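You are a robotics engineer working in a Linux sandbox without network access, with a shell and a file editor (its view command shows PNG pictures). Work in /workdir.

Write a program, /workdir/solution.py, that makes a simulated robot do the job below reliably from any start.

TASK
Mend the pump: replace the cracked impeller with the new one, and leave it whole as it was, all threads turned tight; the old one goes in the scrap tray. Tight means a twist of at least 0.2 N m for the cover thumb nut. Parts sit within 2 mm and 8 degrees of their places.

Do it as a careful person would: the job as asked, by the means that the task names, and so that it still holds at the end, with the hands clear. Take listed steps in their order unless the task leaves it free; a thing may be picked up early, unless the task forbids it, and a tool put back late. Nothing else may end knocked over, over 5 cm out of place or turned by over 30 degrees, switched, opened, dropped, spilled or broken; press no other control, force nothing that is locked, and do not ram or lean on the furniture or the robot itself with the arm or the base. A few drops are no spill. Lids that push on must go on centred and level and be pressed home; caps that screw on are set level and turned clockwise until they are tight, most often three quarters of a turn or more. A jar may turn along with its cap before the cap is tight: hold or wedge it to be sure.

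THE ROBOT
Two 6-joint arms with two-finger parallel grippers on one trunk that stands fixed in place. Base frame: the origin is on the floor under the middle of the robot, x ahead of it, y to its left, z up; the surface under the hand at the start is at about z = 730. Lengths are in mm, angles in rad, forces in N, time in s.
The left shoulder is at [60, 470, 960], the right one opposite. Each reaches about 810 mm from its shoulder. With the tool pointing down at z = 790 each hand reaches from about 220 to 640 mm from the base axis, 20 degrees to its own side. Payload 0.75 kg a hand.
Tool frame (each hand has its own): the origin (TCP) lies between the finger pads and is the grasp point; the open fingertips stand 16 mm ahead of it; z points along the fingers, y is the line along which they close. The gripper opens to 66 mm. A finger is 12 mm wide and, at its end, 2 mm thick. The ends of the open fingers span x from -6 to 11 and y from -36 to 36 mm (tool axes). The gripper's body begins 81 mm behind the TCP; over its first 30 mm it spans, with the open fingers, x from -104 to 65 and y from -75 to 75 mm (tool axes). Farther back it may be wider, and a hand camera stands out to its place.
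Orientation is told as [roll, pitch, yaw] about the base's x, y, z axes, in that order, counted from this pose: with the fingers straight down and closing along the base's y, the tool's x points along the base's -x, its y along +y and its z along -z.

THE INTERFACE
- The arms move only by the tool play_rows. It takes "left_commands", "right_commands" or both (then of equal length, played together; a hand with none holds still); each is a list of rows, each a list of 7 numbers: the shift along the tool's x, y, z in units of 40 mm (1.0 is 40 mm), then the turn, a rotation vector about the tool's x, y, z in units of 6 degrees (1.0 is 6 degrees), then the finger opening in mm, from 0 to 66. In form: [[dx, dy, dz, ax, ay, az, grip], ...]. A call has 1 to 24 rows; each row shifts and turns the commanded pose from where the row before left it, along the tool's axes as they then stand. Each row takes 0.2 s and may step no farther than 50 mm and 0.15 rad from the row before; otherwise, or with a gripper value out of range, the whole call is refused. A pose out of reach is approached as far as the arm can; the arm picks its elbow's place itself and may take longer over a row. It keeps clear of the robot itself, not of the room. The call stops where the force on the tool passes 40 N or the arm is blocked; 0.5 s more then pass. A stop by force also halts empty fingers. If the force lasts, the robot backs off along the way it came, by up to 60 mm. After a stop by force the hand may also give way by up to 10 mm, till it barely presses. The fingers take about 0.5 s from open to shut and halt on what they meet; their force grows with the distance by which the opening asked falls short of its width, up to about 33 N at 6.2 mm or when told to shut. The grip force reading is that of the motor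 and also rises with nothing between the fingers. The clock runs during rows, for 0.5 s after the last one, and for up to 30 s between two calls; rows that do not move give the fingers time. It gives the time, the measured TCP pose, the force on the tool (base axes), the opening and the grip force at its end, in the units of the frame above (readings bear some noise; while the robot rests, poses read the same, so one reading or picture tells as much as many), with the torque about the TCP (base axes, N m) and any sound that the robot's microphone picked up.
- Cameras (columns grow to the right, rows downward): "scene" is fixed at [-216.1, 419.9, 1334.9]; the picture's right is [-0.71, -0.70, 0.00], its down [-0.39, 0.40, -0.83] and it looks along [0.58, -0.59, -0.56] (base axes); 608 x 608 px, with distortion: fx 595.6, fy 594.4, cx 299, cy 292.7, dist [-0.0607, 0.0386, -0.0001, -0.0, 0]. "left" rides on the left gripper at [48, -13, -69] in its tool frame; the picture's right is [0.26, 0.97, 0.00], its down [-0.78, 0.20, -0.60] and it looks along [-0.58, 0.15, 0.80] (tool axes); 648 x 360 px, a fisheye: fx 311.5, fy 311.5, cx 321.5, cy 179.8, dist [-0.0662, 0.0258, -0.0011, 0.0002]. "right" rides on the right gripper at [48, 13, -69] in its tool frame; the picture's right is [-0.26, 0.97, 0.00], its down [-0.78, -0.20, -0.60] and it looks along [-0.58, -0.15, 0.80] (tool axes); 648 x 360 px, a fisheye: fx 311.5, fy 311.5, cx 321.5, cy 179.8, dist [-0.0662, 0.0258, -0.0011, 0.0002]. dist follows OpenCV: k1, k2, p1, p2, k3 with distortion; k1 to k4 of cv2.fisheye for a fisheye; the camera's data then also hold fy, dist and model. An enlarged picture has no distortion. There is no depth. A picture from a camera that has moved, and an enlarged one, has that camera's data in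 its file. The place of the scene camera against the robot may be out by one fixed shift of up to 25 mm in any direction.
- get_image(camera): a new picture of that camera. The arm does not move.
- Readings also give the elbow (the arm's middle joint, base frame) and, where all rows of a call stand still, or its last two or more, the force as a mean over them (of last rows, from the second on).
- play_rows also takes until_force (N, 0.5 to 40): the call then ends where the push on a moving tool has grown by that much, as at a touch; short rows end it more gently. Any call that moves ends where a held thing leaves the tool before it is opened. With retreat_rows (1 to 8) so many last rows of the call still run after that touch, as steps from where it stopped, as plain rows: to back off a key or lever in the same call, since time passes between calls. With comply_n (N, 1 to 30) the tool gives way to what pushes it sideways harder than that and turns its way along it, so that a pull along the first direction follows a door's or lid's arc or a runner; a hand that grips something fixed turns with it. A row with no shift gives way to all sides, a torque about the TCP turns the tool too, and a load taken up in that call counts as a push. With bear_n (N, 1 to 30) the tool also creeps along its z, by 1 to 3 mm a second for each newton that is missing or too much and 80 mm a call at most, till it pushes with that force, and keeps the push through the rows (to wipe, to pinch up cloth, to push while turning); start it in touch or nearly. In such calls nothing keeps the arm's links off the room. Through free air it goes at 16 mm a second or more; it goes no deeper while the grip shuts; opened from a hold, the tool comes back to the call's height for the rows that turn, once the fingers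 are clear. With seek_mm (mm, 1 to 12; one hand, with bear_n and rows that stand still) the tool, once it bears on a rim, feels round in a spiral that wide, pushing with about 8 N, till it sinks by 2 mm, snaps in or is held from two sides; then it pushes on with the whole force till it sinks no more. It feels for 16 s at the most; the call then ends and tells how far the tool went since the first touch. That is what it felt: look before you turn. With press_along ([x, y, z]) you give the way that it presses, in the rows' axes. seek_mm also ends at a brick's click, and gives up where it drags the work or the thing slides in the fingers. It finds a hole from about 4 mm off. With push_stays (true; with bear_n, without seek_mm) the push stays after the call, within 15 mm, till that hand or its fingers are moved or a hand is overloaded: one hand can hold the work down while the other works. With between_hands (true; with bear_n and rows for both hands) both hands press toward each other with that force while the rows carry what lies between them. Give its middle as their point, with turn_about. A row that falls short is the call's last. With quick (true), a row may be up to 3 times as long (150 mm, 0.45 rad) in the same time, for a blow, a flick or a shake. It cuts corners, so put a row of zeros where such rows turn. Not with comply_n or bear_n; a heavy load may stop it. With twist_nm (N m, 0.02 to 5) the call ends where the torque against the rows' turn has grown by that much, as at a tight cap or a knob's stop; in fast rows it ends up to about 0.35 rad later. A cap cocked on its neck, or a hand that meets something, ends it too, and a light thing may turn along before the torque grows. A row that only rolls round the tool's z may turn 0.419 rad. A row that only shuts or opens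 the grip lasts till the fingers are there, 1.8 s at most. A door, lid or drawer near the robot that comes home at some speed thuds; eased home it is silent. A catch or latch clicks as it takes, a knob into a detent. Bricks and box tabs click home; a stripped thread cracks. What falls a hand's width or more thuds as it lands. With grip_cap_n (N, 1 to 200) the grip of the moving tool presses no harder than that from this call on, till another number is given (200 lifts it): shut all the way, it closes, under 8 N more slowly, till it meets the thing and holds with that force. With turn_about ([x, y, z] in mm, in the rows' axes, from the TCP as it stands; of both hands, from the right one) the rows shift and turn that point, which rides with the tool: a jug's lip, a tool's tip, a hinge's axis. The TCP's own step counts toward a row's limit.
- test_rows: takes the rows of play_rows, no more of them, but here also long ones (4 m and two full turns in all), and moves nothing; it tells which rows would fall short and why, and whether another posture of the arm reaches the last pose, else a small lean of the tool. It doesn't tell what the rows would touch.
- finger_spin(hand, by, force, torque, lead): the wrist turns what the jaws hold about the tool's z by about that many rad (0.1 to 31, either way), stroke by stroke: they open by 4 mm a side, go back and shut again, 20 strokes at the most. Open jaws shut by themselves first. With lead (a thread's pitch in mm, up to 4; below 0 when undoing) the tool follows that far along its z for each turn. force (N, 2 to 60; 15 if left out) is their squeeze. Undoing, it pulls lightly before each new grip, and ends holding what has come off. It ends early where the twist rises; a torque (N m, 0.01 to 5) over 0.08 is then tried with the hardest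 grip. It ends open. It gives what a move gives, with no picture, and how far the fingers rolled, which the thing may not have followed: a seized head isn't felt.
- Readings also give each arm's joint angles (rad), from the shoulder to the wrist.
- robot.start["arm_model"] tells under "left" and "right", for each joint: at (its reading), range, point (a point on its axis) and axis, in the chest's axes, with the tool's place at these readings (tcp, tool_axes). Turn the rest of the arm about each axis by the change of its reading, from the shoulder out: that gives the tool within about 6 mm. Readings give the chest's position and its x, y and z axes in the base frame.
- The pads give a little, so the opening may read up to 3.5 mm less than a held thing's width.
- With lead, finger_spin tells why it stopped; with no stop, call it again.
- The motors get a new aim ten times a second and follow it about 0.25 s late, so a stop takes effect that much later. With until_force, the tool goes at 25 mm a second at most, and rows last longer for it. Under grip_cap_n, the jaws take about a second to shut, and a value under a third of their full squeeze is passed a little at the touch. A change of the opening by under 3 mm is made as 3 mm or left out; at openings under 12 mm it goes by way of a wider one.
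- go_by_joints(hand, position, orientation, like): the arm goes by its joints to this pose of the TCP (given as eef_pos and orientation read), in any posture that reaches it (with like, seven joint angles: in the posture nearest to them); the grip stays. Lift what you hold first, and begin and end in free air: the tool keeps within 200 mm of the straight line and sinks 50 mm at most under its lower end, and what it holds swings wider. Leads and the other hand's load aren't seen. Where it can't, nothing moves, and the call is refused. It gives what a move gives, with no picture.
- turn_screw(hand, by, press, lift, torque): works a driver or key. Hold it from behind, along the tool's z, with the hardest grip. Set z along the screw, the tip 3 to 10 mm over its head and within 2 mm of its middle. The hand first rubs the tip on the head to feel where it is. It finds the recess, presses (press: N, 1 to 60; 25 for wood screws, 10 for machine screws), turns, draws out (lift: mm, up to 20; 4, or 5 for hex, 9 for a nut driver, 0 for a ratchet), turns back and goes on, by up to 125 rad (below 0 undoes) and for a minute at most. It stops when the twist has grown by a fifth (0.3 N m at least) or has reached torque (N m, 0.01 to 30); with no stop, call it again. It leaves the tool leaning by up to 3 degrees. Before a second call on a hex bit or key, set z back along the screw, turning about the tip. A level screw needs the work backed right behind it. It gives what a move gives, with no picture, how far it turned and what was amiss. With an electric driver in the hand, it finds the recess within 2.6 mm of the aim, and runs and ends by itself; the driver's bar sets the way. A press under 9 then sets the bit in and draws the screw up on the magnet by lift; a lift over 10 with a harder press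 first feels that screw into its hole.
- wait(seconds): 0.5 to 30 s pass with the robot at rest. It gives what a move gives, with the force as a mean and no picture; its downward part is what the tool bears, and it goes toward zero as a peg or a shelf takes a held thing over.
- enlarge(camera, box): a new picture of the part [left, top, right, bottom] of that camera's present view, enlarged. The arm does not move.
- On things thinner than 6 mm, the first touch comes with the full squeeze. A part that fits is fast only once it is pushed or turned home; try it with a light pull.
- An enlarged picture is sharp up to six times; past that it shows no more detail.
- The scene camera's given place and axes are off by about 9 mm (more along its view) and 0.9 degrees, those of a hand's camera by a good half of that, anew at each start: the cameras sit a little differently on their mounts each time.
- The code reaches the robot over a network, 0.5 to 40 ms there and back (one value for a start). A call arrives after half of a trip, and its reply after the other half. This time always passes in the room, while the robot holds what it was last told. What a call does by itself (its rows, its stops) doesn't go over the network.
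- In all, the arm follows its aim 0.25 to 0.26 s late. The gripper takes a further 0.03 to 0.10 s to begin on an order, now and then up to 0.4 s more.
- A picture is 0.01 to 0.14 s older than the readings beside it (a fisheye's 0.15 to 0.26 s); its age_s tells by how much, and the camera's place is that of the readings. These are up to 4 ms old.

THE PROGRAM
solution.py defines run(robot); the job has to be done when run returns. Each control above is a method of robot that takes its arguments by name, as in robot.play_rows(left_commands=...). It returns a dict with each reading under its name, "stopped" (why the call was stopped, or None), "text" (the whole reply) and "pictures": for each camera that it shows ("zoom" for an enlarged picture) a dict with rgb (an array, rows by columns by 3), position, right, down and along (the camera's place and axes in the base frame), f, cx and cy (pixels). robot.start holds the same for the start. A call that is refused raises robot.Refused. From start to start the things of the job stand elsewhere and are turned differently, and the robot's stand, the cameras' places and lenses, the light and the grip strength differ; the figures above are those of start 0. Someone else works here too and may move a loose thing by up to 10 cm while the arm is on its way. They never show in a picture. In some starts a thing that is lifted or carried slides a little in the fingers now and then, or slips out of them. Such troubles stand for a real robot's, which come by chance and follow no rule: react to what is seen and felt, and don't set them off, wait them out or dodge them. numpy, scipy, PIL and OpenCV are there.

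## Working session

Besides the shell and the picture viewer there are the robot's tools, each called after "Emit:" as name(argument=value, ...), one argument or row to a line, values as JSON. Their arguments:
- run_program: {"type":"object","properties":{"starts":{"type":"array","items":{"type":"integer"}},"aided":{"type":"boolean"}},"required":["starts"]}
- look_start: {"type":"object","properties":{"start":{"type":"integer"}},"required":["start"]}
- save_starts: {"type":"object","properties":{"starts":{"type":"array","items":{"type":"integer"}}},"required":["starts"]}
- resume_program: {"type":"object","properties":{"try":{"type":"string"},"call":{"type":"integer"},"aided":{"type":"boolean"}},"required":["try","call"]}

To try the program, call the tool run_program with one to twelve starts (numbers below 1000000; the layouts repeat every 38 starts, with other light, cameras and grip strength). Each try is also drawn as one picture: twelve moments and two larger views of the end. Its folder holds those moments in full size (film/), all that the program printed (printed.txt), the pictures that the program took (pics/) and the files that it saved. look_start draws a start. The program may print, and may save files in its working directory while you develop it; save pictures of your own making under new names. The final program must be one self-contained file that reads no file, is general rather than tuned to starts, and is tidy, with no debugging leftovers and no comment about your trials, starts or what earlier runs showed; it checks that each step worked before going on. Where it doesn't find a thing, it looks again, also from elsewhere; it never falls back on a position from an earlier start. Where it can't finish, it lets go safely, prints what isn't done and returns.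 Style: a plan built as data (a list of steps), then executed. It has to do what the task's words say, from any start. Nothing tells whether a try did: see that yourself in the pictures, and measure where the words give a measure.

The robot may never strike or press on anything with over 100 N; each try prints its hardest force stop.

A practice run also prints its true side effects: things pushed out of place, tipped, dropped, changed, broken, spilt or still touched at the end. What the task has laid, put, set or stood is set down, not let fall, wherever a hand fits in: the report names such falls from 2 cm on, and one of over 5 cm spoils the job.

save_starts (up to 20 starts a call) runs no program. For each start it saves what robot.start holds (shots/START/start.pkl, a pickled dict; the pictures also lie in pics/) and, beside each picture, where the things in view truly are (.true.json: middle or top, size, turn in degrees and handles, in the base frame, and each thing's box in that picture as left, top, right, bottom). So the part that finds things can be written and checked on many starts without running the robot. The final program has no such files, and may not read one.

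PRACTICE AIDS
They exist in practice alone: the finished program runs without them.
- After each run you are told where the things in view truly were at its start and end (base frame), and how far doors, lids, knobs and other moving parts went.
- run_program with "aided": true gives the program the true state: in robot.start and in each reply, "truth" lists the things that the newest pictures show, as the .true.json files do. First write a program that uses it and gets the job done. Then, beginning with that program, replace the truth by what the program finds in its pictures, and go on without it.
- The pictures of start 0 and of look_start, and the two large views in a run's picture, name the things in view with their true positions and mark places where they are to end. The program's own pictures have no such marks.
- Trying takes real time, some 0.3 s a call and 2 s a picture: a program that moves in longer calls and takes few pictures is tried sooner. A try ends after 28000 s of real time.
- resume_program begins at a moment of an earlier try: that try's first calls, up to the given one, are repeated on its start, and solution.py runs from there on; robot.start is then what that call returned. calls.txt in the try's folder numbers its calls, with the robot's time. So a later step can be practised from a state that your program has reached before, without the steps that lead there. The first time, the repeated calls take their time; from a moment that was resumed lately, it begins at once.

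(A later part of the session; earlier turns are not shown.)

```bash
cd /workdir; cut -c1-200 runs/026_start8/dev.txt | grep -v spot | sed -n '/DONE fit the cover/,$p'
```

```text
[394 662s] DONE fit the cover cpu 50.11
[394 662s] choose left thumb nut 0.61 ('left', array([502.51, 144.67, 815.  ]))
[398 666s] l pump OK 0.93/167 arm [-0.4 -0.3  0.7  0.2  0.1  0. ]  
[398 666s] l resight left thumb nut OK 0.81/155 arm [-0.  0. -0.  0.  0.  0.] (365.2,118.7,730.0 y179.9 t0.0) T(364,122,737 y-140 t0)
[401 670s] l pump OK 0.69/122 arm [-0.   0.1  0.5  0.1  0.2 -0.1]  
[401 670s] l resight left thumb nut OK 0.65/159 arm [-0.   0.   0.1 -0.  -0.   0. ] (365.2,118.8,730.0 y179.9 t0.0) T(364,122,737 y-140 t0)
[403 673s]    settled 1 [-0.11  0.19  1.06] [-0.28  0.09  0.24]
[404 674s] grip left thumb nut F=[-3.3, 4.4, -0.1] M=[-0.16, -0.11, 0.01] open=24.4 ff=33.2 lag=[ 5. -6. -5.  1.  1.  5.]
[408 679s] l hold left thumb nut 0.65/156 waist [ 0.7 -0.1  9.8] change [-0.2  1.5  0.2] (364.3,118.9,844.1 y179.5 t1.9) T(363,122,851 y-140 t1) open 24.4
[408 679s] l pump OK 0.88/222 arm [ 0.  -0.2 -0.2  0.1 -0.1 -0.1]  
[408 679s] choose left thumb nut 0.18 ('left', array([502.51, 144.67, 815.  ]))
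[412 684s] l hold left thumb nut 0.79/153 waist [ 0.2 -0.1 11.5] change [ 0.1  0.3 -0.2] (501.0,144.6,837.5 y-150.0 t0.9) T(499,149,844 y-106 t2) open 24.1
[412 684s] l pump OK 0.83/177 arm [-0.4 -0.3 -0.6 -0.2  0.1  0.1]  
[419 692s]    settled 6 [-0.08 -0.78  0.33] [-0.2   0.01  0.09]
[420 694s]   sink [ 0.56 -0.53  7.15 -0.6  -0.42 -0.06] T(500,149,828 y-106 t0) F=[-9.6, 7.6, 0.8] M=[-0.16, -0.31, -0.05] open=24.1 ff=32.6 lag=[ 1.  9. -5. -2.  1.  7.]
[421 696s]   lower [ 0.47 -0.4   7.02 -0.58 -0.26 -0.05] T(500,149,828 y-106 t0) F=[8.8, -5.3, 2.6] M=[0.23, 0.33, -0.03] open=24.1 ff=33.3 lag=[  1. -27.  15.  -3. -23.   5.]
[422 697s]   lower [ 0.42 -0.31  6.93 -0.27 -0.18 -0.09] T(500,149,828 y-106 t0) F=[4.6, -3.2, 5.1] M=[0.29, 0.31, 0.02] open=24.1 ff=32.6 lag=[  1. -23.   9.  -4. -18.   7.]
[426 701s] l pump OK 0.89/327 arm [ 0.1  0.  -0.2 -0.   0.1  0.1]  
[426 701s] l seated left thumb nut [ 0.1  -0.05  0.14  0.03  0.3   0.02] OK 0.88/156 arm [-0.  0.  0.  0.  0. -0.] (502.4,144.7,821.1 y-150.0 t0.3) T(500,149,828 y-106 t0)
[426 701s] DONE set the left thumb nut on its stud cpu 53.13
[429 707s] l pump OK 0.69/324 arm [-0.1  0.1 -0.1  0.1  0.2  0.1]  
[432 710s] l pump OK 0.83/313 arm [ 0.  -0.3  0.  -0.   0.1  0.1]  
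[433 712s]    settled 0 [ 0.09 -0.79 -0.94] [-0.04  0.01 -0.31]
[434 713s] grip left thumb nut F=[-1.6, -0.2, 0.4] M=[-0.14, -0.1, 0.03] open=24.4 ff=32.9 lag=[ 1. -7. -9. -4.  3.  8.]
[435 716s] screw 5.11 0.07 T(500,149,827 y-64 t0) F=[-6.1, 2.9, 0.0] M=[-0.23, -0.09, 0.06] open=24.4 ff=33.0 lag=[ -1.  -8. -10.  -3.   6.  -5.]
[437 721s]    settled 0 [ 0.17  0.12 -0.64] [ 0.05  0.09 -0.2 ]
[438 722s] grip left thumb nut F=[-4.4, 3.2, 0.6] M=[-0.15, -0.13, 0.01] open=24.4 ff=32.6 lag=[-0. -7. -9.  1.  1. -3.]
[439 725s] screw 4.22 0.06 T(500,149,826 y-25 t0) F=[4.9, -4.1, 1.6] M=[0.12, 0.18, 0.07] open=24.4 ff=33.1 lag=[ 0. -9. -7. -1.  0. -8.]
[441 730s]    settled 0 [ 0.2  -0.06 -1.14] [ 0.03 -0.08 -0.37]
[442 731s] grip left thumb nut F=[-5.3, 4.1, -0.1] M=[-0.18, -0.12, 0.04] open=24.8 ff=33.3 lag=[ 1. -7. -8. -2.  2. -1.]
[443 734s] screw 3.33 0.05 T(500,149,825 y14 t0) F=[-1.8, 1.6, 0.1] M=[-0.01, -0.08, 0.05] open=24.8 ff=33.5 lag=[  0.  -9.  -6.  -1.  -0. -10.]
[446 740s]    settled 1 [ 0.51 -0.27  0.06] [ 0.02 -0.09 -0.73]
[447 741s] grip left thumb nut F=[-5.3, 3.4, 0.1] M=[-0.18, -0.18, 0.0] open=24.4 ff=33.2 lag=[  0.  -8. -11.   1.   2.   6.]
[448 744s] screw 2.44 0.0 T(500,149,824 y54 t0) F=[2.7, -1.1, 0.1] M=[0.15, 0.03, 0.01] open=24.4 ff=32.7 lag=[ -0. -10. -10.   0.   4.  -8.]
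[450 749s]    settled 0 [-0.41  0.31 -1.51] [-0.06 -0.   -0.77]
[451 750s] grip left thumb nut F=[-6.0, 3.9, 0.3] M=[-0.18, -0.13, 0.02] open=24.1 ff=33.1 lag=[  0.  -6. -13.  -2.   5.   3.]
[452 753s] screw 1.54 0.05 T(500,149,824 y93 t0) F=[-6.9, 6.9, -1.7] M=[0.08, -0.05, 0.05] open=24.1 ff=32.7 lag=[  0.  -8. -11.  -0.   4.  -2.]
[456 760s]    settled 2 [-0.31  0.51 -1.3 ] [-0.04  0.02 -0.2 ]
[457 761s] grip left thumb nut F=[-5.2, 4.6, 0.0] M=[-0.11, -0.13, 0.01] open=24.8 ff=33.1 lag=[  1.  -6. -12.  -1.   3.   5.]
[458 764s] screw 0.72 0.05 T(500,149,823 y156 t0) F=[-1.7, 1.5, -0.4] M=[-0.11, 0.02, 0.05] open=24.8 ff=33.4 lag=[  1.  -6. -14.  -2.   6. -11.]
[459 765s] screw 0.66 0.04 T(500,149,823 y135 t0) F=[5.1, -3.0, 0.3] M=[0.13, 0.16, 0.05] open=24.8 ff=33.3 lag=[  1.  -8. -10.  -1.   2.  -8.]
[462 771s]    settled 1 [ 0.52  0.32 -0.8 ] [-0.05 -0.14 -0.1 ]
[463 772s] grip left thumb nut F=[-5.4, 4.2, 0.2] M=[-0.13, -0.27, -0.04] open=24.4 ff=33.1 lag=[  1.  -7. -11.   1.   4.   5.]
[464 772s] screw 0.6 0.08 T(500,149,823 y116 t0) F=[4.6, -2.9, 0.1] M=[0.13, 0.27, 0.09] open=24.4 ff=32.9 lag=[  1.  -6. -13.  -1.   7.  -7.]
[465 773s] screw 0.55 0.06 T(500,149,823 y96 t0) F=[4.4, -2.3, 0.1] M=[0.18, 0.16, 0.07] open=24.4 ff=33.1 lag=[  1.  -7. -12.   1.   6.  -3.]
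[466 774s] screw 0.49 0.11 T(500,149,822 y76 t0) F=[0.4, -0.3, 0.0] M=[-0.01, 0.0, 0.11] open=24.4 ff=33.0 lag=[  1.  -6. -12.   2.   7.  -6.]
[467 775s] screw 0.44 0.06 T(500,149,822 y56 t0) F=[1.2, -0.4, -0.4] M=[0.03, -0.03, 0.06] open=24.4 ff=32.6 lag=[  2.  -7. -11.   0.   6.  -3.]
[468 776s] screw 0.38 0.03 T(500,149,822 y36 t0) F=[-4.1, 3.7, -1.1] M=[-0.11, -0.17, 0.02] open=24.4 ff=33.0 lag=[ 2. -9. -7. -1.  3. -2.]
[469 777s] screw 0.33 0.08 T(500,149,822 y17 t0) F=[6.8, -5.8, 0.5] M=[0.19, 0.25, 0.1] open=24.4 ff=33.2 lag=[ 2. -8. -9. -0.  5. -7.]
[470 778s] screw 0.27 0.01 T(500,149,822 y-4 t0) F=[4.1, -2.3, 0.3] M=[0.16, -0.15, 0.01] open=24.4 ff=33.0 lag=[ 2. -9. -8. -0.  5. -4.]
[471 778s] screw 0.21 0.05 T(500,149,822 y-24 t0) F=[4.4, -3.3, -0.1] M=[0.18, 0.14, 0.06] open=24.4 ff=32.6 lag=[ 1. -9. -9. -0.  6. -5.]
[472 779s] screw 0.16 0.04 T(500,149,822 y-43 t0) F=[0.0, 0.7, -0.3] M=[-0.12, 0.08, 0.04] open=24.1 ff=33.2 lag=[ 1. -8. -9.  0.  5. -6.]
[473 780s] screw 0.1 -0.0 T(500,149,822 y-63 t0) F=[1.5, -1.4, 0.1] M=[0.13, 0.17, 0.01] open=24.1 ff=32.6 lag=[  1.  -8. -10.  -1.   6.  -7.]
[474 781s] screw 0.05 0.03 T(500,149,822 y-83 t0) F=[2.9, -2.5, -0.7] M=[0.17, 0.17, 0.04] open=24.1 ff=32.9 lag=[  2.  -8. -10.  -2.   7.  -6.]
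[475 782s] screw -0.01 0.07 T(500,149,822 y-103 t0) F=[-2.3, 1.9, -1.3] M=[0.09, 0.07, 0.08] open=24.1 ff=33.1 lag=[  1. -10.  -6.  -1.   1.  -5.]
[476 782s] screw -0.06 0.27 T(500,149,822 y-121 t0) F=[1.4, -0.7, -1.4] M=[-0.04, -0.02, 0.27] open=24.1 ff=32.9 lag=[  1. -10.  -7.  -1.   3. -23.]
[477 783s] screw -0.09 0.37 T(500,149,822 y-127 t0) F=[4.4, -3.1, -0.2] M=[0.07, 0.03, 0.37] open=24.1 ff=33.3 lag=[  1. -10.  -7.   0.   2. -26.]
[478 784s] screw -0.11 0.46 T(500,149,822 y-132 t0) F=[4.2, -3.9, -0.3] M=[0.06, 0.04, 0.46] open=24.4 ff=33.7 lag=[  2. -11.  -5.   0.   1. -32.]
[482 788s] l pump OK 0.80/488 arm [ 0.2  0.3 -1.   0.1  0.3  0.1]  
[482 788s] l seated left thumb nut [-0.01  0.1   0.11 -0.11  0.06 -0.06] OK 0.86/157 arm [-0.  0.  0.  0.  0.  0.] (502.5,144.8,815.1 y-0.1 t0.1) T(500,149,822 y-132 t0)
[482 788s] DONE screw the left thumb nut tight cpu 54.4
[482 788s] choose right thumb nut 8.58 ('left', array([502.51,  36.67, 815.  ]))
[486 795s] l pump OK 0.66/406 arm [ 0.6 -0.3 -0.4  0.   0.1 -0. ]  
[486 795s] l resight right thumb nut OK 0.83/157 arm [ 0. -0.  0. -0. -0.  0.] (405.2,180.5,730.0 y-60.3 t0.0) T(405,183,737 y-172 t0)
[489 798s] l pump OK 0.68/203 arm [ 0.5 -0.1  0.5  0.   0.1 -0. ]  
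[489 798s] l resight right thumb nut OK 0.77/165 arm [-0.   0.   0.1 -0.  -0.  -0. ] (404.8,180.8,730.1 y-60.3 t0.0) T(405,183,737 y-172 t0)
[494 805s]    settled 4 [-0.31  0.22  0.16] [-0.26 -0.06 -0.18]
[495 806s] grip right thumb nut F=[-1.4, 2.6, -0.6] M=[-0.03, -0.02, 0.06] open=24.4 ff=33.4 lag=[ 2. -4. -7.  2. -2.  3.]
[499 811s] l hold right thumb nut 0.83/155 waist [ 0.  -0.1 10.3] change [-0.1  0.1  0.1] (405.0,180.1,847.6 y-60.1 t0.3) T(404,183,855 y-172 t0) open 24.4
[499 811s] l pump OK 0.81/225 arm [-0.5 -0.5 -0.8  0.  -0.1  0.1]  
[499 811s] choose right thumb nut 6.3 ('left', array([502.51,  36.67, 815.  ]))
[503 815s] l hold right thumb nut 0.80/155 waist [-0.  -0.  10.3] change [-0.  -0.2  0. ] (502.1,36.7,836.9 y-59.9 t0.4) T(501,41,843 y-172 t1) open 24.4
[503 815s] l pump OK 0.85/155 arm [ 0.3  0.5  0.2  0.  -0.1 -0.1]  
[510 824s]    settled 6 [-1.53 -0.21  0.37] [-0.14  0.05 -0.11]
[511 826s]   sink [ 0.46  0.33 12.27 -0.06  0.14 -0.28] T(502,40,834 y-172 t1) F=[-8.4, 8.8, 1.9] M=[-0.11, -0.19, 0.02] open=24.4 ff=33.2 lag=[  2.  21. -16.  -1.   8.   7.]
[512 828s]   sink [ 0.88  0.59 12.23  0.15  0.22 -0.29] T(502,40,834 y-172 t1) F=[-2.7, 3.5, 6.1] M=[0.15, 0.07, -0.02] open=24.4 ff=33.3 lag=[  0.  22. -11.   4.   5.   5.]
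[515 830s] l hold right thumb nut 0.81/154 waist [-0.1 -0.  10.5] change [ 0.  -0.   0.1] (502.6,36.9,832.2 y-60.4 t0.8) T(501,41,839 y-172 t1) open 24.4
[515 830s] l pump OK 0.78/145 arm [ 0.3  0.  -0.1  0.  -0.  -0. ]  
[522 838s]    settled 6 [-0.03  0.12  2.74] [0.25 0.   0.14]
[523 840s]   sink [ 0.48  0.25 11.94  0.03 -0.35 -0.22] T(501,40,834 y-172 t0) F=[-5.1, 4.0, 7.2] M=[0.12, 0.26, 0.01] open=24.4 ff=32.9 lag=[ -0.  21. -13.  -0.   6.   8.]
[524 842s]   sink [ 0.9   0.39 12.14 -0.08 -0.2  -0.03] T(502,40,834 y-172 t0) F=[-11.0, 10.2, 4.8] M=[-0.14, -0.1, -0.06] open=24.4 ff=33.2 lag=[ 0. 19. -1. -1. -3.  5.]
[527 844s] l hold right thumb nut 0.80/155 waist [-0.1  0.  10.5] change [-0.  -0.1 -0. ] (503.2,36.3,836.2 y-60.0 t0.1) T(502,40,843 y-172 t1) open 24.4
[527 844s] l pump OK 0.83/158 arm [-0.1  0.1 -0.1  0.  -0.   0. ]  
[531 849s]    settled 3 [-0.33 -0.33  0.26] [ 0.07  0.06 -0.12]
[532 851s]   sink [-1.15 -0.48  6.03 -0.1   0.18  0.14] T(500,41,828 y-173 t0) F=[-5.3, 6.3, 2.5] M=[0.02, 0.03, 0.03] open=24.4 ff=33.0 lag=[ 2. 15. -5.  1.  0.  4.]
[536 855s] l pump OK 0.76/286 arm [-0.4  0.3  0.   0.1  0.1 -0.2]  
[536 855s] l seated right thumb nut [-0.06 -0.08 -0.24 -0.01 -0.05 -0.05] OK 0.87/163 arm [-0.  0.  0. -0.  0. -0.] (502.4,36.7,820.8 y-60.0 t0.0) T(500,41,828 y-173 t0)
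[536 855s] DONE set the right thumb nut on its stud cpu 57.61
[539 859s] l pump OK 0.87/444 arm [-0.4  0.2 -0.   0.3  0.2  0. ]  
[542 862s] l pump OK 0.82/472 arm [-0.2 -0.1 -0.3  0.1  0.2 -0. ]  
[545 866s]    settled 2 [ 0.23  0.4  -1.03] [-0.28 -0.19 -0.26]
[546 867s] grip right thumb nut F=[7.0, -10.6, 5.8] M=[0.09, 0.26, 0.08] open=24.8 ff=32.8 lag=[ 0. -8. -5.  6. -4. -0.]
[547 871s] screw 5.7 0.06 T(500,41,828 y79 t0) F=[-10.7, 8.6, 0.7] M=[0.04, -0.06, 0.08] open=24.8 ff=33.4 lag=[  0.  23. -30.   1.  22.  -7.]
[550 876s]    settled 1 [-1.21 -0.05  0.64] [-0.79  0.14 -0.91]
[551 878s] grip right thumb nut F=[-6.0, 8.6, 0.3] M=[-0.12, -0.02, -0.05] open=24.4 ff=32.4 lag=[ 2. -8. -5. -0. -4.  6.]
[552 881s] screw 5.4 0.06 T(500,41,827 y-29 t0) F=[-12.2, 9.6, 0.7] M=[0.01, -0.2, 0.12] open=24.4 ff=33.3 lag=[ -0.  15. -18.   2.  11.  -4.]
[558 890s]    settled 4 [ 1.18 -0.54 -1.23] [-0.81 -0.75 -0.44]
[559 892s] grip right thumb nut F=[-2.4, 4.1, -0.4] M=[-0.31, -0.13, -0.07] open=24.4 ff=33.3 lag=[ -1.  -7. -10.   4.   6.   1.]
[560 895s] screw 5.09 0.08 T(500,41,827 y-140 t0) F=[-9.4, 8.4, 0.1] M=[0.03, -0.07, 0.1] open=24.4 ff=33.3 lag=[ -0.  22. -33.   2.  24.  -7.]
[564 902s]    settled 2 [0.73 0.29 0.3 ] [-1.1  -0.47 -0.29]
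[565 903s] grip right thumb nut F=[8.5, -9.9, 2.6] M=[-0.03, 0.24, 0.03] open=24.8 ff=33.2 lag=[  2.  -7. -12.   1.   3.  -1.]
[566 907s] screw 4.79 0.02 T(500,41,827 y111 t0) F=[-11.2, 8.9, 0.1] M=[-0.09, -0.23, 0.08] open=24.8 ff=33.1 lag=[ -0.  13. -15.   4.   7.  -6.]
[569 912s]    settled 1 [-0.21  1.04  0.59] [-1.06 -0.7  -0.65]
[570 914s] grip right thumb nut F=[10.1, -12.3, 4.9] M=[0.2, 0.14, 0.12] open=24.4 ff=32.8 lag=[  3.  -4. -16.   3.   5.   2.]
[571 917s] screw 4.49 0.02 T(500,41,826 y1 t0) F=[-11.0, 9.3, 1.0] M=[-0.12, -0.15, 0.06] open=24.4 ff=32.9 lag=[  0.  18. -22.   3.  13.  -8.]
[578 928s]    settled 5 [-0.21 -0.26 -1.06] [-0.3  -0.48 -0.07]
[579 929s] grip right thumb nut F=[-10.9, 14.6, -1.6] M=[-0.1, -0.23, -0.05] open=24.4 ff=33.0 lag=[  3.  -9. -10.   1.   4.   1.]
[580 932s] screw 4.19 0.03 T(500,41,826 y-109 t0) F=[-11.7, 11.0, 0.3] M=[-0.13, -0.24, 0.1] open=24.4 ff=32.6 lag=[ 0.  8. -7.  6.  1. -8.]
[583 938s]    settled 1 [-0.81  0.06  0.93] [-0.2  -0.45 -0.16]
[584 939s] grip right thumb nut F=[-7.2, 10.3, 0.8] M=[0.0, -0.19, -0.11] open=24.8 ff=32.7 lag=[  2. -12.  -6.   2.  -2.   4.]
[585 943s] screw 3.88 -0.03 T(500,41,826 y142 t0) F=[-11.1, 9.3, -1.1] M=[-0.11, -0.25, 0.04] open=24.8 ff=33.3 lag=[  0.  17. -24.   6.  16.  -4.]
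[591 952s]    settled 4 [ 0.87 -0.57  0.26] [-0.89 -0.64 -0.37]
[592 954s] grip right thumb nut F=[14.4, -16.1, 2.7] M=[0.14, 0.2, 0.01] open=24.4 ff=33.2 lag=[  1.   3. -25.   5.  27.   1.]
[593 957s] screw 3.58 -0.01 T(500,41,826 y34 t0) F=[-9.6, 8.4, 0.4] M=[-0.07, -0.36, 0.09] open=24.1 ff=33.3 lag=[  3.  14. -10.   1.  11.   1.]
[597 964s]    settled 2 [0.4  0.39 0.44] [-0.5  -0.42 -0.25]
[598 965s] grip right thumb nut F=[-4.6, 7.4, 0.0] M=[-0.35, -0.29, -0.15] open=24.4 ff=33.3 lag=[  4.  -2. -14.   3.  18.   4.]
[599 969s] screw 3.28 0.01 T(500,41,825 y-78 t0) F=[-9.1, 6.7, 0.8] M=[-0.15, -0.29, 0.09] open=24.4 ff=32.8 lag=[ 0. 11. -1.  7.  7. -5.]
[604 977s]    settled 3 [-0.02  0.76  0.06] [-0.63 -0.34 -0.27]
[605 978s] grip right thumb nut F=[9.1, -11.3, 4.0] M=[0.14, 0.16, 0.01] open=24.8 ff=32.9 lag=[  4.  -6. -15.   2.   7.   5.]
[606 981s] screw 2.98 0.03 T(500,41,825 y172 t0) F=[-10.9, 10.4, 0.4] M=[0.0, -0.15, 0.07] open=24.8 ff=32.8 lag=[  1.  19. -30.   7.  20.  -4.]
[613 992s]    settled 5 [-0.25 -0.67  1.66] [-0.87 -0.52 -0.36]
[614 993s] grip right thumb nut F=[0.9, 0.1, 1.0] M=[-0.15, -0.15, -0.1] open=24.4 ff=33.1 lag=[  2.   1. -25.   5.  18.   0.]
[615 996s] STOP stopped in row 14 (left hand): the torque grew by the amount asked; the commanded pose is now the measured one
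[615 996s] screw 0.0 -0.02 T(500,41,825 y90 t0) F=[6.2, -4.8, 6.8] M=[0.11, 0.18, -0.05] open=24.1 ff=32.5 lag=[ 0.  0. -0. -0.  0.  0.]
[616 998s] screw -0.06 0.07 T(500,41,825 y71 t0) F=[-11.3, 11.3, -0.9] M=[-0.11, -0.01, 0.07] open=24.1 ff=32.9 lag=[ -2.  27. -38.  17.  29. -29.]
[620 1005s]    settled 2 [ 0.64  1.28 -0.15] [-1.03 -0.4  -0.79]
[621 1006s] grip right thumb nut F=[5.0, -3.5, 1.8] M=[0.19, 0.13, 0.12] open=24.8 ff=33.1 lag=[  4.  -4.  -4.  15.  -4. -19.]
[622 1007s] screw -0.11 0.1 T(500,41,825 y50 t0) F=[12.1, -10.7, -1.1] M=[0.05, 0.21, 0.13] open=24.8 ff=33.0 lag=[ -0. -19.  -9.  23.   4. -43.]
[623 1008s] screw -0.17 0.09 T(500,41,825 y30 t0) F=[11.1, -11.3, -1.2] M=[0.14, 0.25, 0.12] open=24.8 ff=33.1 lag=[ -0. -18. -10.  22.   6. -41.]
[624 1009s] screw -0.22 0.05 T(500,41,824 y11 t0) F=[11.1, -8.1, -1.8] M=[0.12, 0.18, 0.05] open=24.8 ff=33.2 lag=[  0. -21.  -5.  22.   6. -35.]
[625 1010s] screw -0.28 0.07 T(500,41,824 y-8 t0) F=[-7.3, 9.8, 0.1] M=[-0.19, 0.04, 0.02] open=24.8 ff=32.5 lag=[ -1.  19. -29.  23.  23. -38.]
[626 1011s] screw -0.33 0.43 T(500,41,824 y-42 t0) F=[-5.3, 4.3, -3.0] M=[-0.28, 0.14, 0.38] open=25.2 ff=32.5 lag=[  0.  24. -30.   3.  37. -47.]
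[627 1012s] screw -0.36 0.3 T(500,41,824 y-55 t0) F=[-5.9, 6.1, 0.4] M=[-0.12, 0.16, 0.25] open=25.2 ff=33.4 lag=[  1.  26. -32.   7.  32. -42.]
[631 1016s] l pump OK 0.67/181 arm [ 0.8  0.1  0.1 -0.1  0.1  0.1]  
[631 1016s] l seated right thumb nut [-0.19  0.94  1.78 -0.42 -0.17 -0.02] OK 0.75/160 arm [-0.   0.   0.2  0.   0.   0. ] (502.4,37.5,816.6 y-0.0 t0.4) T(500,41,824 y-55 t0)
[631 1016s] DONE screw the right thumb nut tight cpu 59.67
[632 1020s] DONE move the hands clear cpu 59.68
```

```bash
cd /workdir; cut -c1-200 runs/026_start17/dev.txt | grep -v spot | sed -n '/DONE fit the cover/,$p' | grep -v "settled\|grip left" | tail -75
```

```text
[432 701s] r resight left thumb nut OK 0.75/153 arm [-0. -0. -0. -0.  0. -0.] (331.5,-63.1,730.0 y-60.0 t0.0) T(342,-68,737 y-175 t0)
[435 704s] r pump OK 0.79/187 arm [ 0.2  0.2  0.6 -0.1  0.1  0.1]  
[435 704s] r resight left thumb nut OK 0.70/162 arm [-0. -0.  0.  0. -0. -0.] (331.3,-63.2,730.0 y-60.0 t0.0) T(342,-68,737 y-175 t0)
[447 719s] r hold left thumb nut 0.83/155 waist [ 0.8 -0.  10.3] change [-0.2  0.7  0.4] (327.9,-66.8,843.0 y-60.2 t1.8) T(338,-71,850 y-175 t1) open 24.5
[447 719s] r pump OK 0.88/220 arm [-0.   0.5 -0.8  0.  -0.1  0. ]  
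[447 719s] choose left thumb nut 4.31 ('right', array([441.19,   4.51, 815.  ]))
[451 724s] r hold left thumb nut 0.81/155 waist [ 0.8 -0.1 10.2] change [ 0.1 -0.2 -0.2] (440.0,5.4,840.5 y-59.5 t0.1) T(449,0,847 y-175 t0) open 24.5
[451 724s] r pump OK 0.81/182 arm [ 0.1 -0.2 -0.5  0.1  0.  -0.1]  
[459 734s]   sink [ 0.12 -1.38  7.8  -0.47  0.   -0.3 ] T(450,-1,829 y-176 t1) F=[1.4, 2.1, 1.9] M=[-0.22, 0.07, -0.04] open=24.5 ff=33.6 lag=[ 2. 15. -5. -3.  5.  4.]
[460 735s]   lower [ 0.31 -0.85  6.49 -0.35  0.03 -0.32] T(450,-1,828 y-176 t0) F=[-3.5, -4.5, 12.8] M=[-0.33, 0.21, 0.0] open=24.2 ff=33.6 lag=[  2.  15.   9.  -3. -23.   2.]
[464 739s] r pump OK 0.85/267 arm [-0.4  0.1 -0.1 -0.   0.1  0.1]  
[464 739s] r seated left thumb nut [ 0.04 -0.33  0.43  0.08  0.09  0.02] OK 0.88/158 arm [-0.  0.  0.  0.  0. -0.] (440.9,4.3,821.4 y-60.0 t0.1) T(450,-1,828 y-177 t0)
[464 739s] DONE set the left thumb nut on its stud cpu 50.6
[467 743s] r pump OK 0.95/188 arm [-0.1  0.1 -0.2  0.  -0.1 -0. ]  
[470 746s] r pump OK 0.94/246 arm [-0.2  0.2 -0.2  0.2  0.  -0. ]  
[476 756s] screw 5.7 0.08 T(450,-1,828 y74 t0) F=[-9.1, -13.5, 0.0] M=[0.08, -0.01, 0.12] open=24.2 ff=33.3 lag=[  4.  12. -24.  -5.  14.  10.]
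[481 767s] screw 5.4 0.05 T(450,-1,827 y-35 t0) F=[-8.2, -14.8, 0.3] M=[0.23, -0.16, 0.14] open=24.8 ff=32.7 lag=[  5.  10. -24.  -6.  13.  14.]
[486 778s] screw 5.09 -0.0 T(450,-1,827 y-144 t0) F=[-8.6, -14.0, 0.1] M=[0.23, -0.19, 0.09] open=24.5 ff=32.7 lag=[  4.   8. -23.  -5.  12.  11.]
[493 790s] screw 4.79 0.05 T(450,-1,827 y105 t0) F=[-7.8, -13.7, 0.1] M=[0.21, -0.12, 0.13] open=24.2 ff=32.4 lag=[  4.   8. -21.  -7.  12.   8.]
[498 801s] screw 4.49 0.01 T(450,-1,826 y-5 t0) F=[-9.1, -13.7, -0.2] M=[0.25, -0.08, 0.1] open=24.8 ff=33.2 lag=[  4.  11. -26.  -5.  14.  11.]
[504 813s] screw 4.19 -0.02 T(450,-1,826 y-112 t0) F=[-8.3, -14.0, -0.3] M=[0.28, -0.1, 0.08] open=24.2 ff=33.3 lag=[  5.   7. -19.  -8.   8.  11.]
[509 823s] screw 3.88 0.03 T(450,-1,826 y139 t0) F=[-10.0, -16.1, 0.0] M=[0.21, -0.11, 0.11] open=24.5 ff=32.5 lag=[  4.   8. -22.  -6.  10.  10.]
[514 834s] screw 3.58 0.08 T(450,-1,826 y30 t0) F=[-8.6, -13.1, -0.6] M=[0.1, -0.17, 0.12] open=24.8 ff=32.7 lag=[  5.   8. -25.  -7.  14.  10.]
[520 846s] screw 3.28 0.0 T(450,-1,825 y-79 t0) F=[-7.9, -14.5, 0.2] M=[0.28, -0.14, 0.11] open=24.2 ff=32.9 lag=[  4.   5. -15.  -4.   8.   4.]
[525 856s] screw 2.98 -0.01 T(450,-1,825 y172 t0) F=[-9.6, -15.0, 0.7] M=[0.32, -0.2, 0.11] open=24.8 ff=33.0 lag=[  4.   7. -19.  -4.  11.  10.]
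[532 869s] screw 2.67 0.1 T(450,-1,825 y63 t0) F=[-7.9, -14.1, 0.9] M=[0.08, -0.07, 0.14] open=24.8 ff=33.0 lag=[  4.   8. -16.  -3.   7.  10.]
[537 880s] screw 2.37 0.07 T(450,-1,824 y-46 t0) F=[-9.2, -14.5, 0.3] M=[0.18, -0.18, 0.15] open=24.2 ff=32.9 lag=[  2.   9. -18.   1.  12.   8.]
[543 892s] screw 2.07 0.07 T(450,-1,824 y-156 t0) F=[-2.7, -5.5, -0.1] M=[0.0, 0.0, 0.07] open=24.8 ff=33.0 lag=[ 4.  7. -8. -6.  6. 11.]
[550 904s] screw 1.77 0.01 T(450,-1,824 y96 t0) F=[-7.7, -13.1, 0.5] M=[0.28, -0.01, 0.12] open=24.5 ff=32.3 lag=[  4.   9. -13.  -4.  12.  13.]
[555 915s] screw 1.46 0.0 T(450,-1,823 y-14 t0) F=[-7.5, -12.9, -0.3] M=[0.34, -0.02, 0.13] open=24.5 ff=32.9 lag=[ 4.  7. -8. -4.  7. 12.]
[560 926s] screw 1.16 0.0 T(450,-1,823 y-123 t0) F=[-7.2, -12.8, 0.2] M=[0.29, -0.04, 0.11] open=24.8 ff=32.7 lag=[  3.  10. -17.  -1.  14.  12.]
[570 943s] screw 0.86 0.06 T(450,-1,823 y131 t0) F=[-4.3, -6.4, 1.4] M=[0.16, -0.17, 0.12] open=24.2 ff=33.0 lag=[  1.  19. -12.   4.  19.  13.]
[580 959s] screw 0.72 0.19 T(450,-1,823 y72 t0) F=[7.1, 9.8, -0.5] M=[-0.23, -0.29, 0.07] open=24.2 ff=33.1 lag=[  3. -23.   1.  -6.   4.  31.]
[581 960s] screw 0.69 0.11 T(450,-1,823 y64 t0) F=[7.4, 9.6, -1.7] M=[-0.16, -0.17, 0.03] open=24.2 ff=32.9 lag=[  5. -27.  10.  -7.  -6.  22.]
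[582 961s] screw 0.64 0.18 T(450,-1,823 y45 t0) F=[-6.4, -8.8, 0.9] M=[0.03, -0.39, 0.14] open=24.2 ff=32.9 lag=[ 5. 15. -8. -8. 10. 30.]
[583 962s] screw 0.61 0.06 T(450,-1,823 y38 t0) F=[-4.4, -8.1, 1.4] M=[0.22, -0.32, 0.1] open=24.2 ff=33.8 lag=[ 4. 15. -9. -1. 11. 25.]
[584 963s] screw 0.56 0.12 T(450,-1,823 y20 t0) F=[-6.4, -9.5, 1.1] M=[-0.06, -0.21, 0.1] open=24.2 ff=33.2 lag=[  4.  16. -10.  -2.  14.  23.]
[594 977s] screw 0.5 -0.01 T(450,-1,822 y-7 t0) F=[7.6, 12.6, -1.6] M=[-0.11, 0.37, 0.08] open=24.8 ff=32.7 lag=[ -1. -39.   5. -11. -14.  14.]
[595 978s] screw 0.45 -0.08 T(450,-1,822 y-27 t0) F=[7.8, 10.8, -0.4] M=[-0.03, 0.47, 0.03] open=24.8 ff=33.1 lag=[ -1. -38.   5. -11. -12.  12.]
[596 979s] screw 0.39 0.04 T(450,-1,822 y-46 t0) F=[6.9, 13.7, -0.6] M=[-0.32, 0.17, 0.0] open=24.8 ff=33.1 lag=[  1. -36.  -1. -15.  -6.  21.]
[597 980s] screw 0.33 -0.02 T(450,-1,822 y-66 t0) F=[-10.3, -13.4, 0.4] M=[0.3, -0.06, 0.06] open=24.8 ff=32.5 lag=[  0.   5. -11. -15.   3.  19.]
[598 982s] screw 0.28 0.13 T(450,-1,822 y-85 t0) F=[-9.6, -10.9, -0.5] M=[-0.01, -0.05, 0.13] open=24.8 ff=32.8 lag=[ -0.  11. -21. -14.  12.  19.]
[599 982s] screw 0.25 0.08 T(450,-1,822 y-93 t0) F=[-9.4, -13.3, 0.4] M=[0.02, -0.05, 0.09] open=24.8 ff=32.6 lag=[  0.  10. -21. -12.  12.  17.]
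[607 994s] screw 0.2 0.09 T(450,-1,822 y-112 t0) F=[12.4, 14.0, -0.3] M=[-0.14, 0.06, 0.1] open=24.2 ff=32.8 lag=[ -1. -34.  12.  -9.  -8.  20.]
[608 995s] screw 0.14 0.08 T(450,-1,822 y-131 t0) F=[9.0, 11.9, -0.8] M=[-0.05, -0.16, 0.03] open=24.2 ff=33.0 lag=[  0. -30.   5. -12.  -0.  30.]
[609 996s] screw 0.09 0.12 T(450,-1,822 y-150 t0) F=[6.7, 10.5, -3.5] M=[-0.17, -0.23, 0.03] open=24.2 ff=33.1 lag=[  1. -32.   9. -14.  -5.  34.]
[610 998s] screw 0.03 0.09 T(450,-1,822 y-168 t0) F=[-8.8, -10.0, 0.8] M=[0.05, -0.15, 0.09] open=24.2 ff=33.2 lag=[  1.  10.  -8. -13.   8.  28.]
[611 999s] screw -0.02 0.15 T(450,-1,822 y173 t0) F=[-7.7, -11.2, 0.4] M=[0.3, -0.08, 0.27] open=24.2 ff=33.7 lag=[  1.   8.  -4. -11.   3.  28.]
[612 1000s] screw -0.05 0.2 T(450,-1,822 y167 t0) F=[-8.4, -12.9, 0.1] M=[0.22, -0.1, 0.3] open=24.2 ff=33.3 lag=[-0.  9. -7. -7.  5. 29.]
[622 1014s] screw -0.07 0.06 T(450,-1,822 y167 t0) F=[11.2, 12.2, 0.1] M=[-0.2, 0.29, 0.14] open=24.5 ff=32.8 lag=[  2. -36.   5.  -6. -12.  16.]
[623 1015s] screw -0.13 0.23 T(450,-1,822 y156 t0) F=[10.0, 11.2, -1.1] M=[-0.27, 0.23, 0.27] open=24.2 ff=32.7 lag=[  3. -36.   4.  -5.  -8.  28.]
[624 1016s] screw -0.15 0.26 T(450,-1,822 y150 t0) F=[7.3, 7.6, 1.2] M=[-0.18, 0.4, 0.35] open=24.5 ff=32.6 lag=[  5. -38.   9.  -9. -20.  33.]
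[625 1017s] screw -0.18 0.32 T(450,-1,822 y150 t0) F=[7.8, 9.7, -3.2] M=[-0.18, 0.26, 0.37] open=24.8 ff=33.1 lag=[  4. -40.  10.  -8. -16.  35.]
[626 1018s] screw -0.2 0.2 T(450,-1,822 y150 t0) F=[9.6, 12.0, -2.9] M=[-0.18, 0.27, 0.23] open=24.8 ff=32.5 lag=[  4. -37.   3.  -7.  -8.  28.]
[627 1018s] screw -0.22 -0.03 T(450,-1,822 y150 t0) F=[1.5, 1.9, -6.7] M=[-0.08, 0.26, 0.0] open=24.5 ff=33.0 lag=[  6. -25.  -3. -12.  -5.  14.]
[628 1020s] screw -0.28 -0.04 T(450,-1,822 y150 t0) F=[-6.7, -9.5, 0.0] M=[0.33, -0.1, 0.07] open=24.5 ff=32.9 lag=[  7.  10. -13.  -8.  16.  21.]
[629 1021s] screw -0.33 0.11 T(450,-1,822 y150 t0) F=[-4.3, -12.0, 0.2] M=[0.29, -0.1, 0.24] open=22.9 ff=32.9 lag=[ 9.  7. -7. -3. 13. 23.]
[639 1035s] STOP stopped in row 3 (right hand): the held thing left the tool; the commanded pose is now the measured one
[639 1035s] TROUBLE screw the left thumb nut tight stopped in row 3 (right hand): the held thing left the tool; the commanded pose is now the measured one
[646 1044s] r pump no 0.31/206 arm [ 0.5 -0.1 -0.   0.   0.1  0. ]  
[649 1048s] r pump OK 0.65/372 arm [-0.2 -0.6  0.1 -0.1  0.  -0. ]  
[652 1052s] r pump OK 0.72/392 arm [-0.8  0.5 -0.2  0.1  0.2  0.1]  
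[652 1052s] TROUBLE screw the left thumb nut tight the pump didn't show as expected
[657 1061s] r pump no 0.32/204 arm [ 0.5  0.   0.1  0.  -0.1 -0. ]  
[660 1065s] r pump OK 0.68/385 arm [-0.3 -0.5  0.3 -0.   0.1 -0. ]  
[663 1069s] r pump OK 0.68/405 arm [-0.7  0.8 -0.4  0.1  0.1  0. ]  
[663 1069s] TROUBLE screw the left thumb nut tight the pump didn't show as expected
[668 1078s] r pump no 0.34/205 arm [ 0.8  0.3 -0.1 -0.1  0.1  0. ]  
[671 1082s] r pump OK 0.68/380 arm [-0.4 -0.6  0.2 -0.1  0.1 -0.1]  
[674 1086s] r pump OK 0.72/395 arm [-0.8  0.7 -0.4  0.1  0.2  0.1]  
[674 1086s] TROUBLE screw the left thumb nut tight the pump didn't show as expected
[679 1095s] r pump no 0.40/212 arm [-0.1 -0.4 -0.   0.1 -0.1 -0.1]  
[682 1099s] r pump OK 0.60/381 arm [ 0.  -0.3 -0.  -0.1  0.  -0. ]  
[685 1103s] r pump OK 0.71/394 arm [-0.5  0.4 -0.3  0.1  0.3  0. ]  
[685 1103s] TROUBLE screw the left thumb nut tight the pump didn't show as expected
```

```bash
cd /workdir; cut -c1-200 runs/026_start6/dev.txt | grep -B7 -A7 "TROUBLE"; echo; cut -c1-200 runs/026_start4/dev.txt | grep -B10 -A8 "TROUBLE"
```

```text
[124 240s]    settled 2 [1.02 0.33 1.56] [-0.11 -0.03 -0.04]
[125 241s] grip right thumb nut F=[-6.4, 6.5, 0.0] M=[-0.06, -0.04, -0.02] open=24.5 ff=32.4 lag=[  0. -15.  13.   9. -12.  -4.]
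[126 244s] stroke 6.24 -0.01 T(450,41,828 y42 t0) F=[-4.9, 5.4, -0.6] M=[-0.13, -0.08, 0.0] open=24.5 ff=33.5 lag=[  0. -15.  12.  10. -11.   9.]
[127 246s] pull 5.01 T(450,41,833 y43 t1) F=[-0.1, 0.8, -5.4] M=[-0.17, -0.17, -0.01] open=24.5 ff=32.8 lag=[ -0. -44.   4.  13.  -2.  -3.]
[132 254s]    settled 2 [ 0.75 -0.59  1.64] [0.16 0.27 0.29]
[133 256s] grip right thumb nut F=[9.0, -9.0, 4.7] M=[0.08, 0.13, -0.01] open=24.5 ff=33.2 lag=[  0. -15.  11.   5.  -9.   1.]
[134 259s] STOP stopped in row 13 (left hand): the held thing left the tool; the commanded pose is now the measured one
[134 259s] TROUBLE unscrew the right thumb nut stopped in row 13 (left hand): the held thing left the tool; the commanded pose is now the measured one
[143 276s] l pump OK 0.79/407 arm [-0.3  0.  -0.   0.  -0.1 -0. ]  
[146 279s] l pump OK 0.89/399 arm [ 0.2  0.1  0.  -0.1 -0.  -0. ]  
[150 285s]    settled 3 [ 0.74 -0.77 -0.26] [-0.49 -0.43 -0.09]
[151 286s] grip right thumb nut F=[11.9, -12.0, 6.1] M=[0.22, 0.07, -0.06] open=24.7 ff=33.6 lag=[ 1. -5. 12.  3. -2.  1.]
[152 289s] stroke 7.13 -0.03 T(450,41,828 y15 t1) F=[2.2, -0.7, -0.8] M=[-0.08, -0.2, -0.02] open=24.7 ff=33.0 lag=[ 4. -2.  7. -1.  2.  7.]
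[153 291s] pull 7.27 T(448,43,836 y16 t1) F=[13.2, -13.9, -1.3] M=[0.12, 0.13, -0.01] open=24.7 ff=32.7 lag=[  3. -35.  10.  -1.  -6.   5.]
[157 295s] l hold right thumb nut 0.74/160 waist [ 1.6  0.  11.1] change [-0.4 -0.4 -0.1] (441.6,48.4,841.4 y-0.1 t2.3) T(442,50,848 y15 t3) open 24.7
--
[337 547s] l resight left thumb nut OK 0.93/156 arm [ 0.  -0.  -0.1  0.   0.   0. ] (312.1,122.5,730.0 y179.7 t0.0) T(314,123,737 y-141 t0)
[340 550s] l pump OK 0.66/124 arm [ 0.4 -0.   0.6  0.1  0.2 -0. ]  
[340 550s] l resight left thumb nut no 0.53/157 arm [ 0. -0.  0. -0. -0. -0.] (312.3,122.6,730.0 y179.7 t0.0) T(314,123,737 y-141 t0)
[340 550s] l spot left thumb nut [312. 122.] no 0.55/157 arm [ 0.  0.  0. -0. -0. -0.] (312.3,122.6,730.0 y-179.6 t0.0) T(314,123,737 y-141 t0)
[340 550s] l spot left thumb nut [234.  66.] no 0.16/154 arm [-0. -0. -0.  0.  0. -0.] (234.3,72.2,730.0 y-179.8 t0.0) T(314,123,737 y-141 t0)
[340 550s] l spot left thumb nut [272.  88.] no 0.16/56 arm [ 0. -0. -0.  0.  0. -0.] (275.2,91.1,730.0 y179.8 t0.0) T(314,123,737 y-141 t0)
[340 550s] l spot left thumb nut [282. 102.] no 0.16/56 arm [ 0.  0. -0.  0.  0.  0.] (282.4,100.9,730.0 y-179.9 t0.0) T(314,123,737 y-141 t0)
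[340 550s] TROUBLE set the left thumb nut on its stud the left thumb nut is not where it was
[346 559s] l pump OK 0.89/245 arm [ 0.3 -0.  -0.7 -0.  -0.  -0.1]  
[346 559s] l spot left thumb nut [312. 122.] OK 0.95/97 arm [ 0. -0. -0.  0.  0. -0.] (312.1,122.3,730.0 y179.6 t0.0) T(314,123,737 y-141 t0)
[346 559s] l spot left thumb nut [308.  52.] OK 0.93/86 arm [ 0.  0. -0.  0. -0. -0.] (308.2,52.3,730.0 y179.6 t0.0) T(314,123,737 y-141 t0)
[346 559s] l spot left thumb nut [296. 116.] no 0.13/101 arm [-0. -0.  0.  0.  0. -0.] (297.4,127.7,730.0 y179.8 t0.0) T(314,123,737 y-141 t0)
[346 559s] l spot left thumb nut [310. 104.] no 0.15/94 arm [-0. -0. -0.  0.  0. -0.] (320.4,108.9,730.0 y179.9 t0.0) T(314,123,737 y-141 t0)
[346 559s] choose left thumb nut 0.01 ('left', array([449.89, 148.13, 815.  ]))
[350 564s] l pump OK 0.79/183 arm [ 0.5 -0.3  0.5  0.2  0.1 -0. ]  
--
[529 820s] screw -0.24 0.19 T(450,41,822 y-160 t0) F=[9.8, -9.3, 3.8] M=[0.21, 0.11, 0.18] open=24.8 ff=32.9 lag=[  2.  -6.   3.   1.   2. -23.]
[530 821s] screw -0.26 0.17 T(450,41,822 y-160 t0) F=[0.8, -1.7, 0.2] M=[0.18, 0.08, 0.16] open=24.1 ff=33.0 lag=[  2.  -6.   4.   2.  -0. -21.]
[531 821s] screw -0.32 0.38 T(450,41,822 y-165 t0) F=[-12.0, 10.2, -1.3] M=[-0.23, -0.31, 0.4] open=24.7 ff=32.5 lag=[  0. -11.  14.  -2.  -3. -47.]
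[532 822s] screw -0.34 0.21 T(450,41,822 y-165 t0) F=[2.4, -6.0, -0.3] M=[0.12, 0.02, 0.2] open=24.1 ff=33.0 lag=[ -3.  -8.   9.  -4.   2. -27.]
[533 823s] screw -0.37 0.32 T(450,41,822 y-165 t0) F=[3.3, -7.9, -1.1] M=[0.09, 0.01, 0.32] open=24.0 ff=32.6 lag=[ -4. -10.  13.  -9.   3. -32.]
[534 824s] screw -0.39 -0.02 T(450,41,822 y-165 t0) F=[8.5, -13.6, 6.4] M=[0.17, 0.21, -0.03] open=22.4 ff=32.9 lag=[ -6.  -8.   8. -12.   3. -13.]
[535 825s] STOP stopped in row 1 (left hand): the held thing left the tool; the commanded pose is now the measured one
[535 825s] TROUBLE screw the right thumb nut tight stopped in row 1 (left hand): the held thing left the tool; the commanded pose is now the measured one
[537 828s] STOP stopped in row 1 (left hand): the held thing left the tool; the commanded pose is now the measured one
[537 828s] TROUBLE screw the right thumb nut tight stopped in row 1 (left hand): the held thing left the tool; the commanded pose is now the measured one
[544 839s] l pump OK 0.64/489 arm [-0.3  0.  -0.1  0.  -0.  -0.1]  
[547 842s] l pump OK 0.67/545 arm [ 0.2  0.1 -0.3 -0.1  0.1 -0. ]  
[551 847s]    settled 3 [0.42 0.68 1.16] [ 0.06  0.09 -0.04]
[552 849s] grip right thumb nut F=[3.1, -2.8, 0.8] M=[-0.04, 0.06, 0.0] open=24.5 ff=32.6 lag=[ 0. -9.  3.  1.  3. -1.]
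[553 850s] screw -0.45 0.2 T(450,41,822 y-165 t0) F=[8.2, -9.7, 3.3] M=[0.05, 0.21, 0.19] open=24.5 ff=33.0 lag=[  1.  -8.   0.  -0.   6. -24.]
[554 850s] screw -0.47 0.39 T(450,41,822 y-165 t0) F=[8.4, -9.1, -0.2] M=[0.17, 0.11, 0.38] open=24.3 ff=32.1 lag=[  2.  -4.  -5.  -3.   9. -30.]
[555 851s] screw -0.49 0.45 T(450,41,822 y-165 t0) F=[-3.1, 1.8, -8.2] M=[-0.15, -0.34, 0.46] open=24.7 ff=33.2 lag=[ -0.  -4.  -4.  -3.  11. -36.]

[144 277s] r pump OK 0.90/261 arm [-0.3 -0.1  0.   0.  -0.2  0.1]  
[147 280s] r pump OK 0.85/285 arm [-0.2  0.3  0.2  0.  -0.1  0.1]  
[148 282s]    settled 0 [ 0.27 -0.44 -0.6 ] [-0.12  0.07  0.26]
[149 283s] grip cover F=[7.4, 9.6, 4.4] M=[-0.38, 0.18, -0.07] open=28.7 ff=33.1 lag=[  1. -13.   1.   2.   3.   1.]
[153 287s] r hold cover 0.83/205 waist [ 2.1 -0.2 11. ] change [ 0.  -0.3 -0.2] (439.7,-14.1,834.5 y0.1 t1.4) T(447,-8,846 y0 t1) open 28.7
[153 287s] r pump OK 0.86/170 arm [-0.2 -0.2  0.1 -0.   0.1 -0. ]  
[153 287s] choose cover 4.47 ('right', array([ 347.44, -145.62,  730.  ]))
[158 294s] r hold cover 0.91/237 waist [ 2.1 -0.2 10.9] change [-0.1  0.2  0.1] (347.7,-144.6,758.3 y-0.4 t0.4) T(356,-139,769 y-1 t0) open 28.7
[158 294s] r pump no 0.52/227 arm [ 1.  -0.4 -0.2  0.1  0.2  0.1]  
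[160 298s] down cover 12.22 F=[-9.0, -12.2, 25.1] M=[-0.12, 0.09, 0.0] open=26.9 ff=32.7 lag=[ 1. 45. -1.  3. -0.  2.]
[160 298s] TROUBLE lay the cover aside something is in the way of the cover
[163 304s] choose cover 4.53 ('right', array([ 347.44, -145.62,  730.  ]))
[167 309s] r hold cover 0.42/231 waist [ 9.   0.5 18.1] change [-5.2  2.2  0.8] (342.1,-149.5,742.8 y0.2 t5.9) T(348,-149,750 y0 t1) open 26.6
[167 309s] r pump no 0.57/137 arm [ 0.5 -0.5  0.7 -0.   0.2  0. ]  
[169 314s] STOP stopped in row 8 (right hand): the force on the tool passed its limit at 40 N (the readings are from after the stop); the commanded pose is now the measured one
[169 314s] TROUBLE lay the cover aside stopped in row 8 (right hand): the force on the tool passed its limit at 40 N (the readings are from after the stop); the commanded pose is now the measured one
[176 324s] r pump OK 0.73/422 arm [-0.3 -0.5 -0.7  0.  -0.1  0.1]  
[176 324s] r spot cover [ 330. -162.] OK 1.00/162 arm [ 0.  -0.   0.1 -0.  -0.  -0. ] (335.2,-157.3,730.0 y1.3 t0.0) T(344,-152,741 y1 t0)
[176 324s] r spot cover [468.  24.] no 0.43/8 arm [ 0. -0. -0. -0.  0. -0.] (478.8,26.9,730.0 y20.0 t0.0) T(344,-152,741 y1 t0)
[176 324s] r spot cover [508. 112.] no 0.00/0 arm [ 2.9  0.3  0.4  0.  -0.7  0.1] (502.8,111.6,729.3 y59.6 t0.2) T(344,-152,741 y1 t0)
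[176 324s] r spot cover [ 340. -114.] no 0.11/200 arm [ 0.  0. -0. -0.  0.  0.] (349.6,-127.2,730.0 y-50.1 t0.0) T(344,-152,741 y1 t0)
[176 324s] choose cover 2.24 ('right', array([ 332.44, -130.62,  730.  ]))
[179 330s] r pump OK 0.95/143 arm [ 0.8 -0.3  0.1  0.   0.1  0. ]  
[179 330s] r resight cover OK 0.99/277 arm [-0.  -0.   0.1 -0.  -0.   0. ] (334.7,-158.3,730.0 y1.5 t0.0) T(344,-152,741 y1 t0)
```

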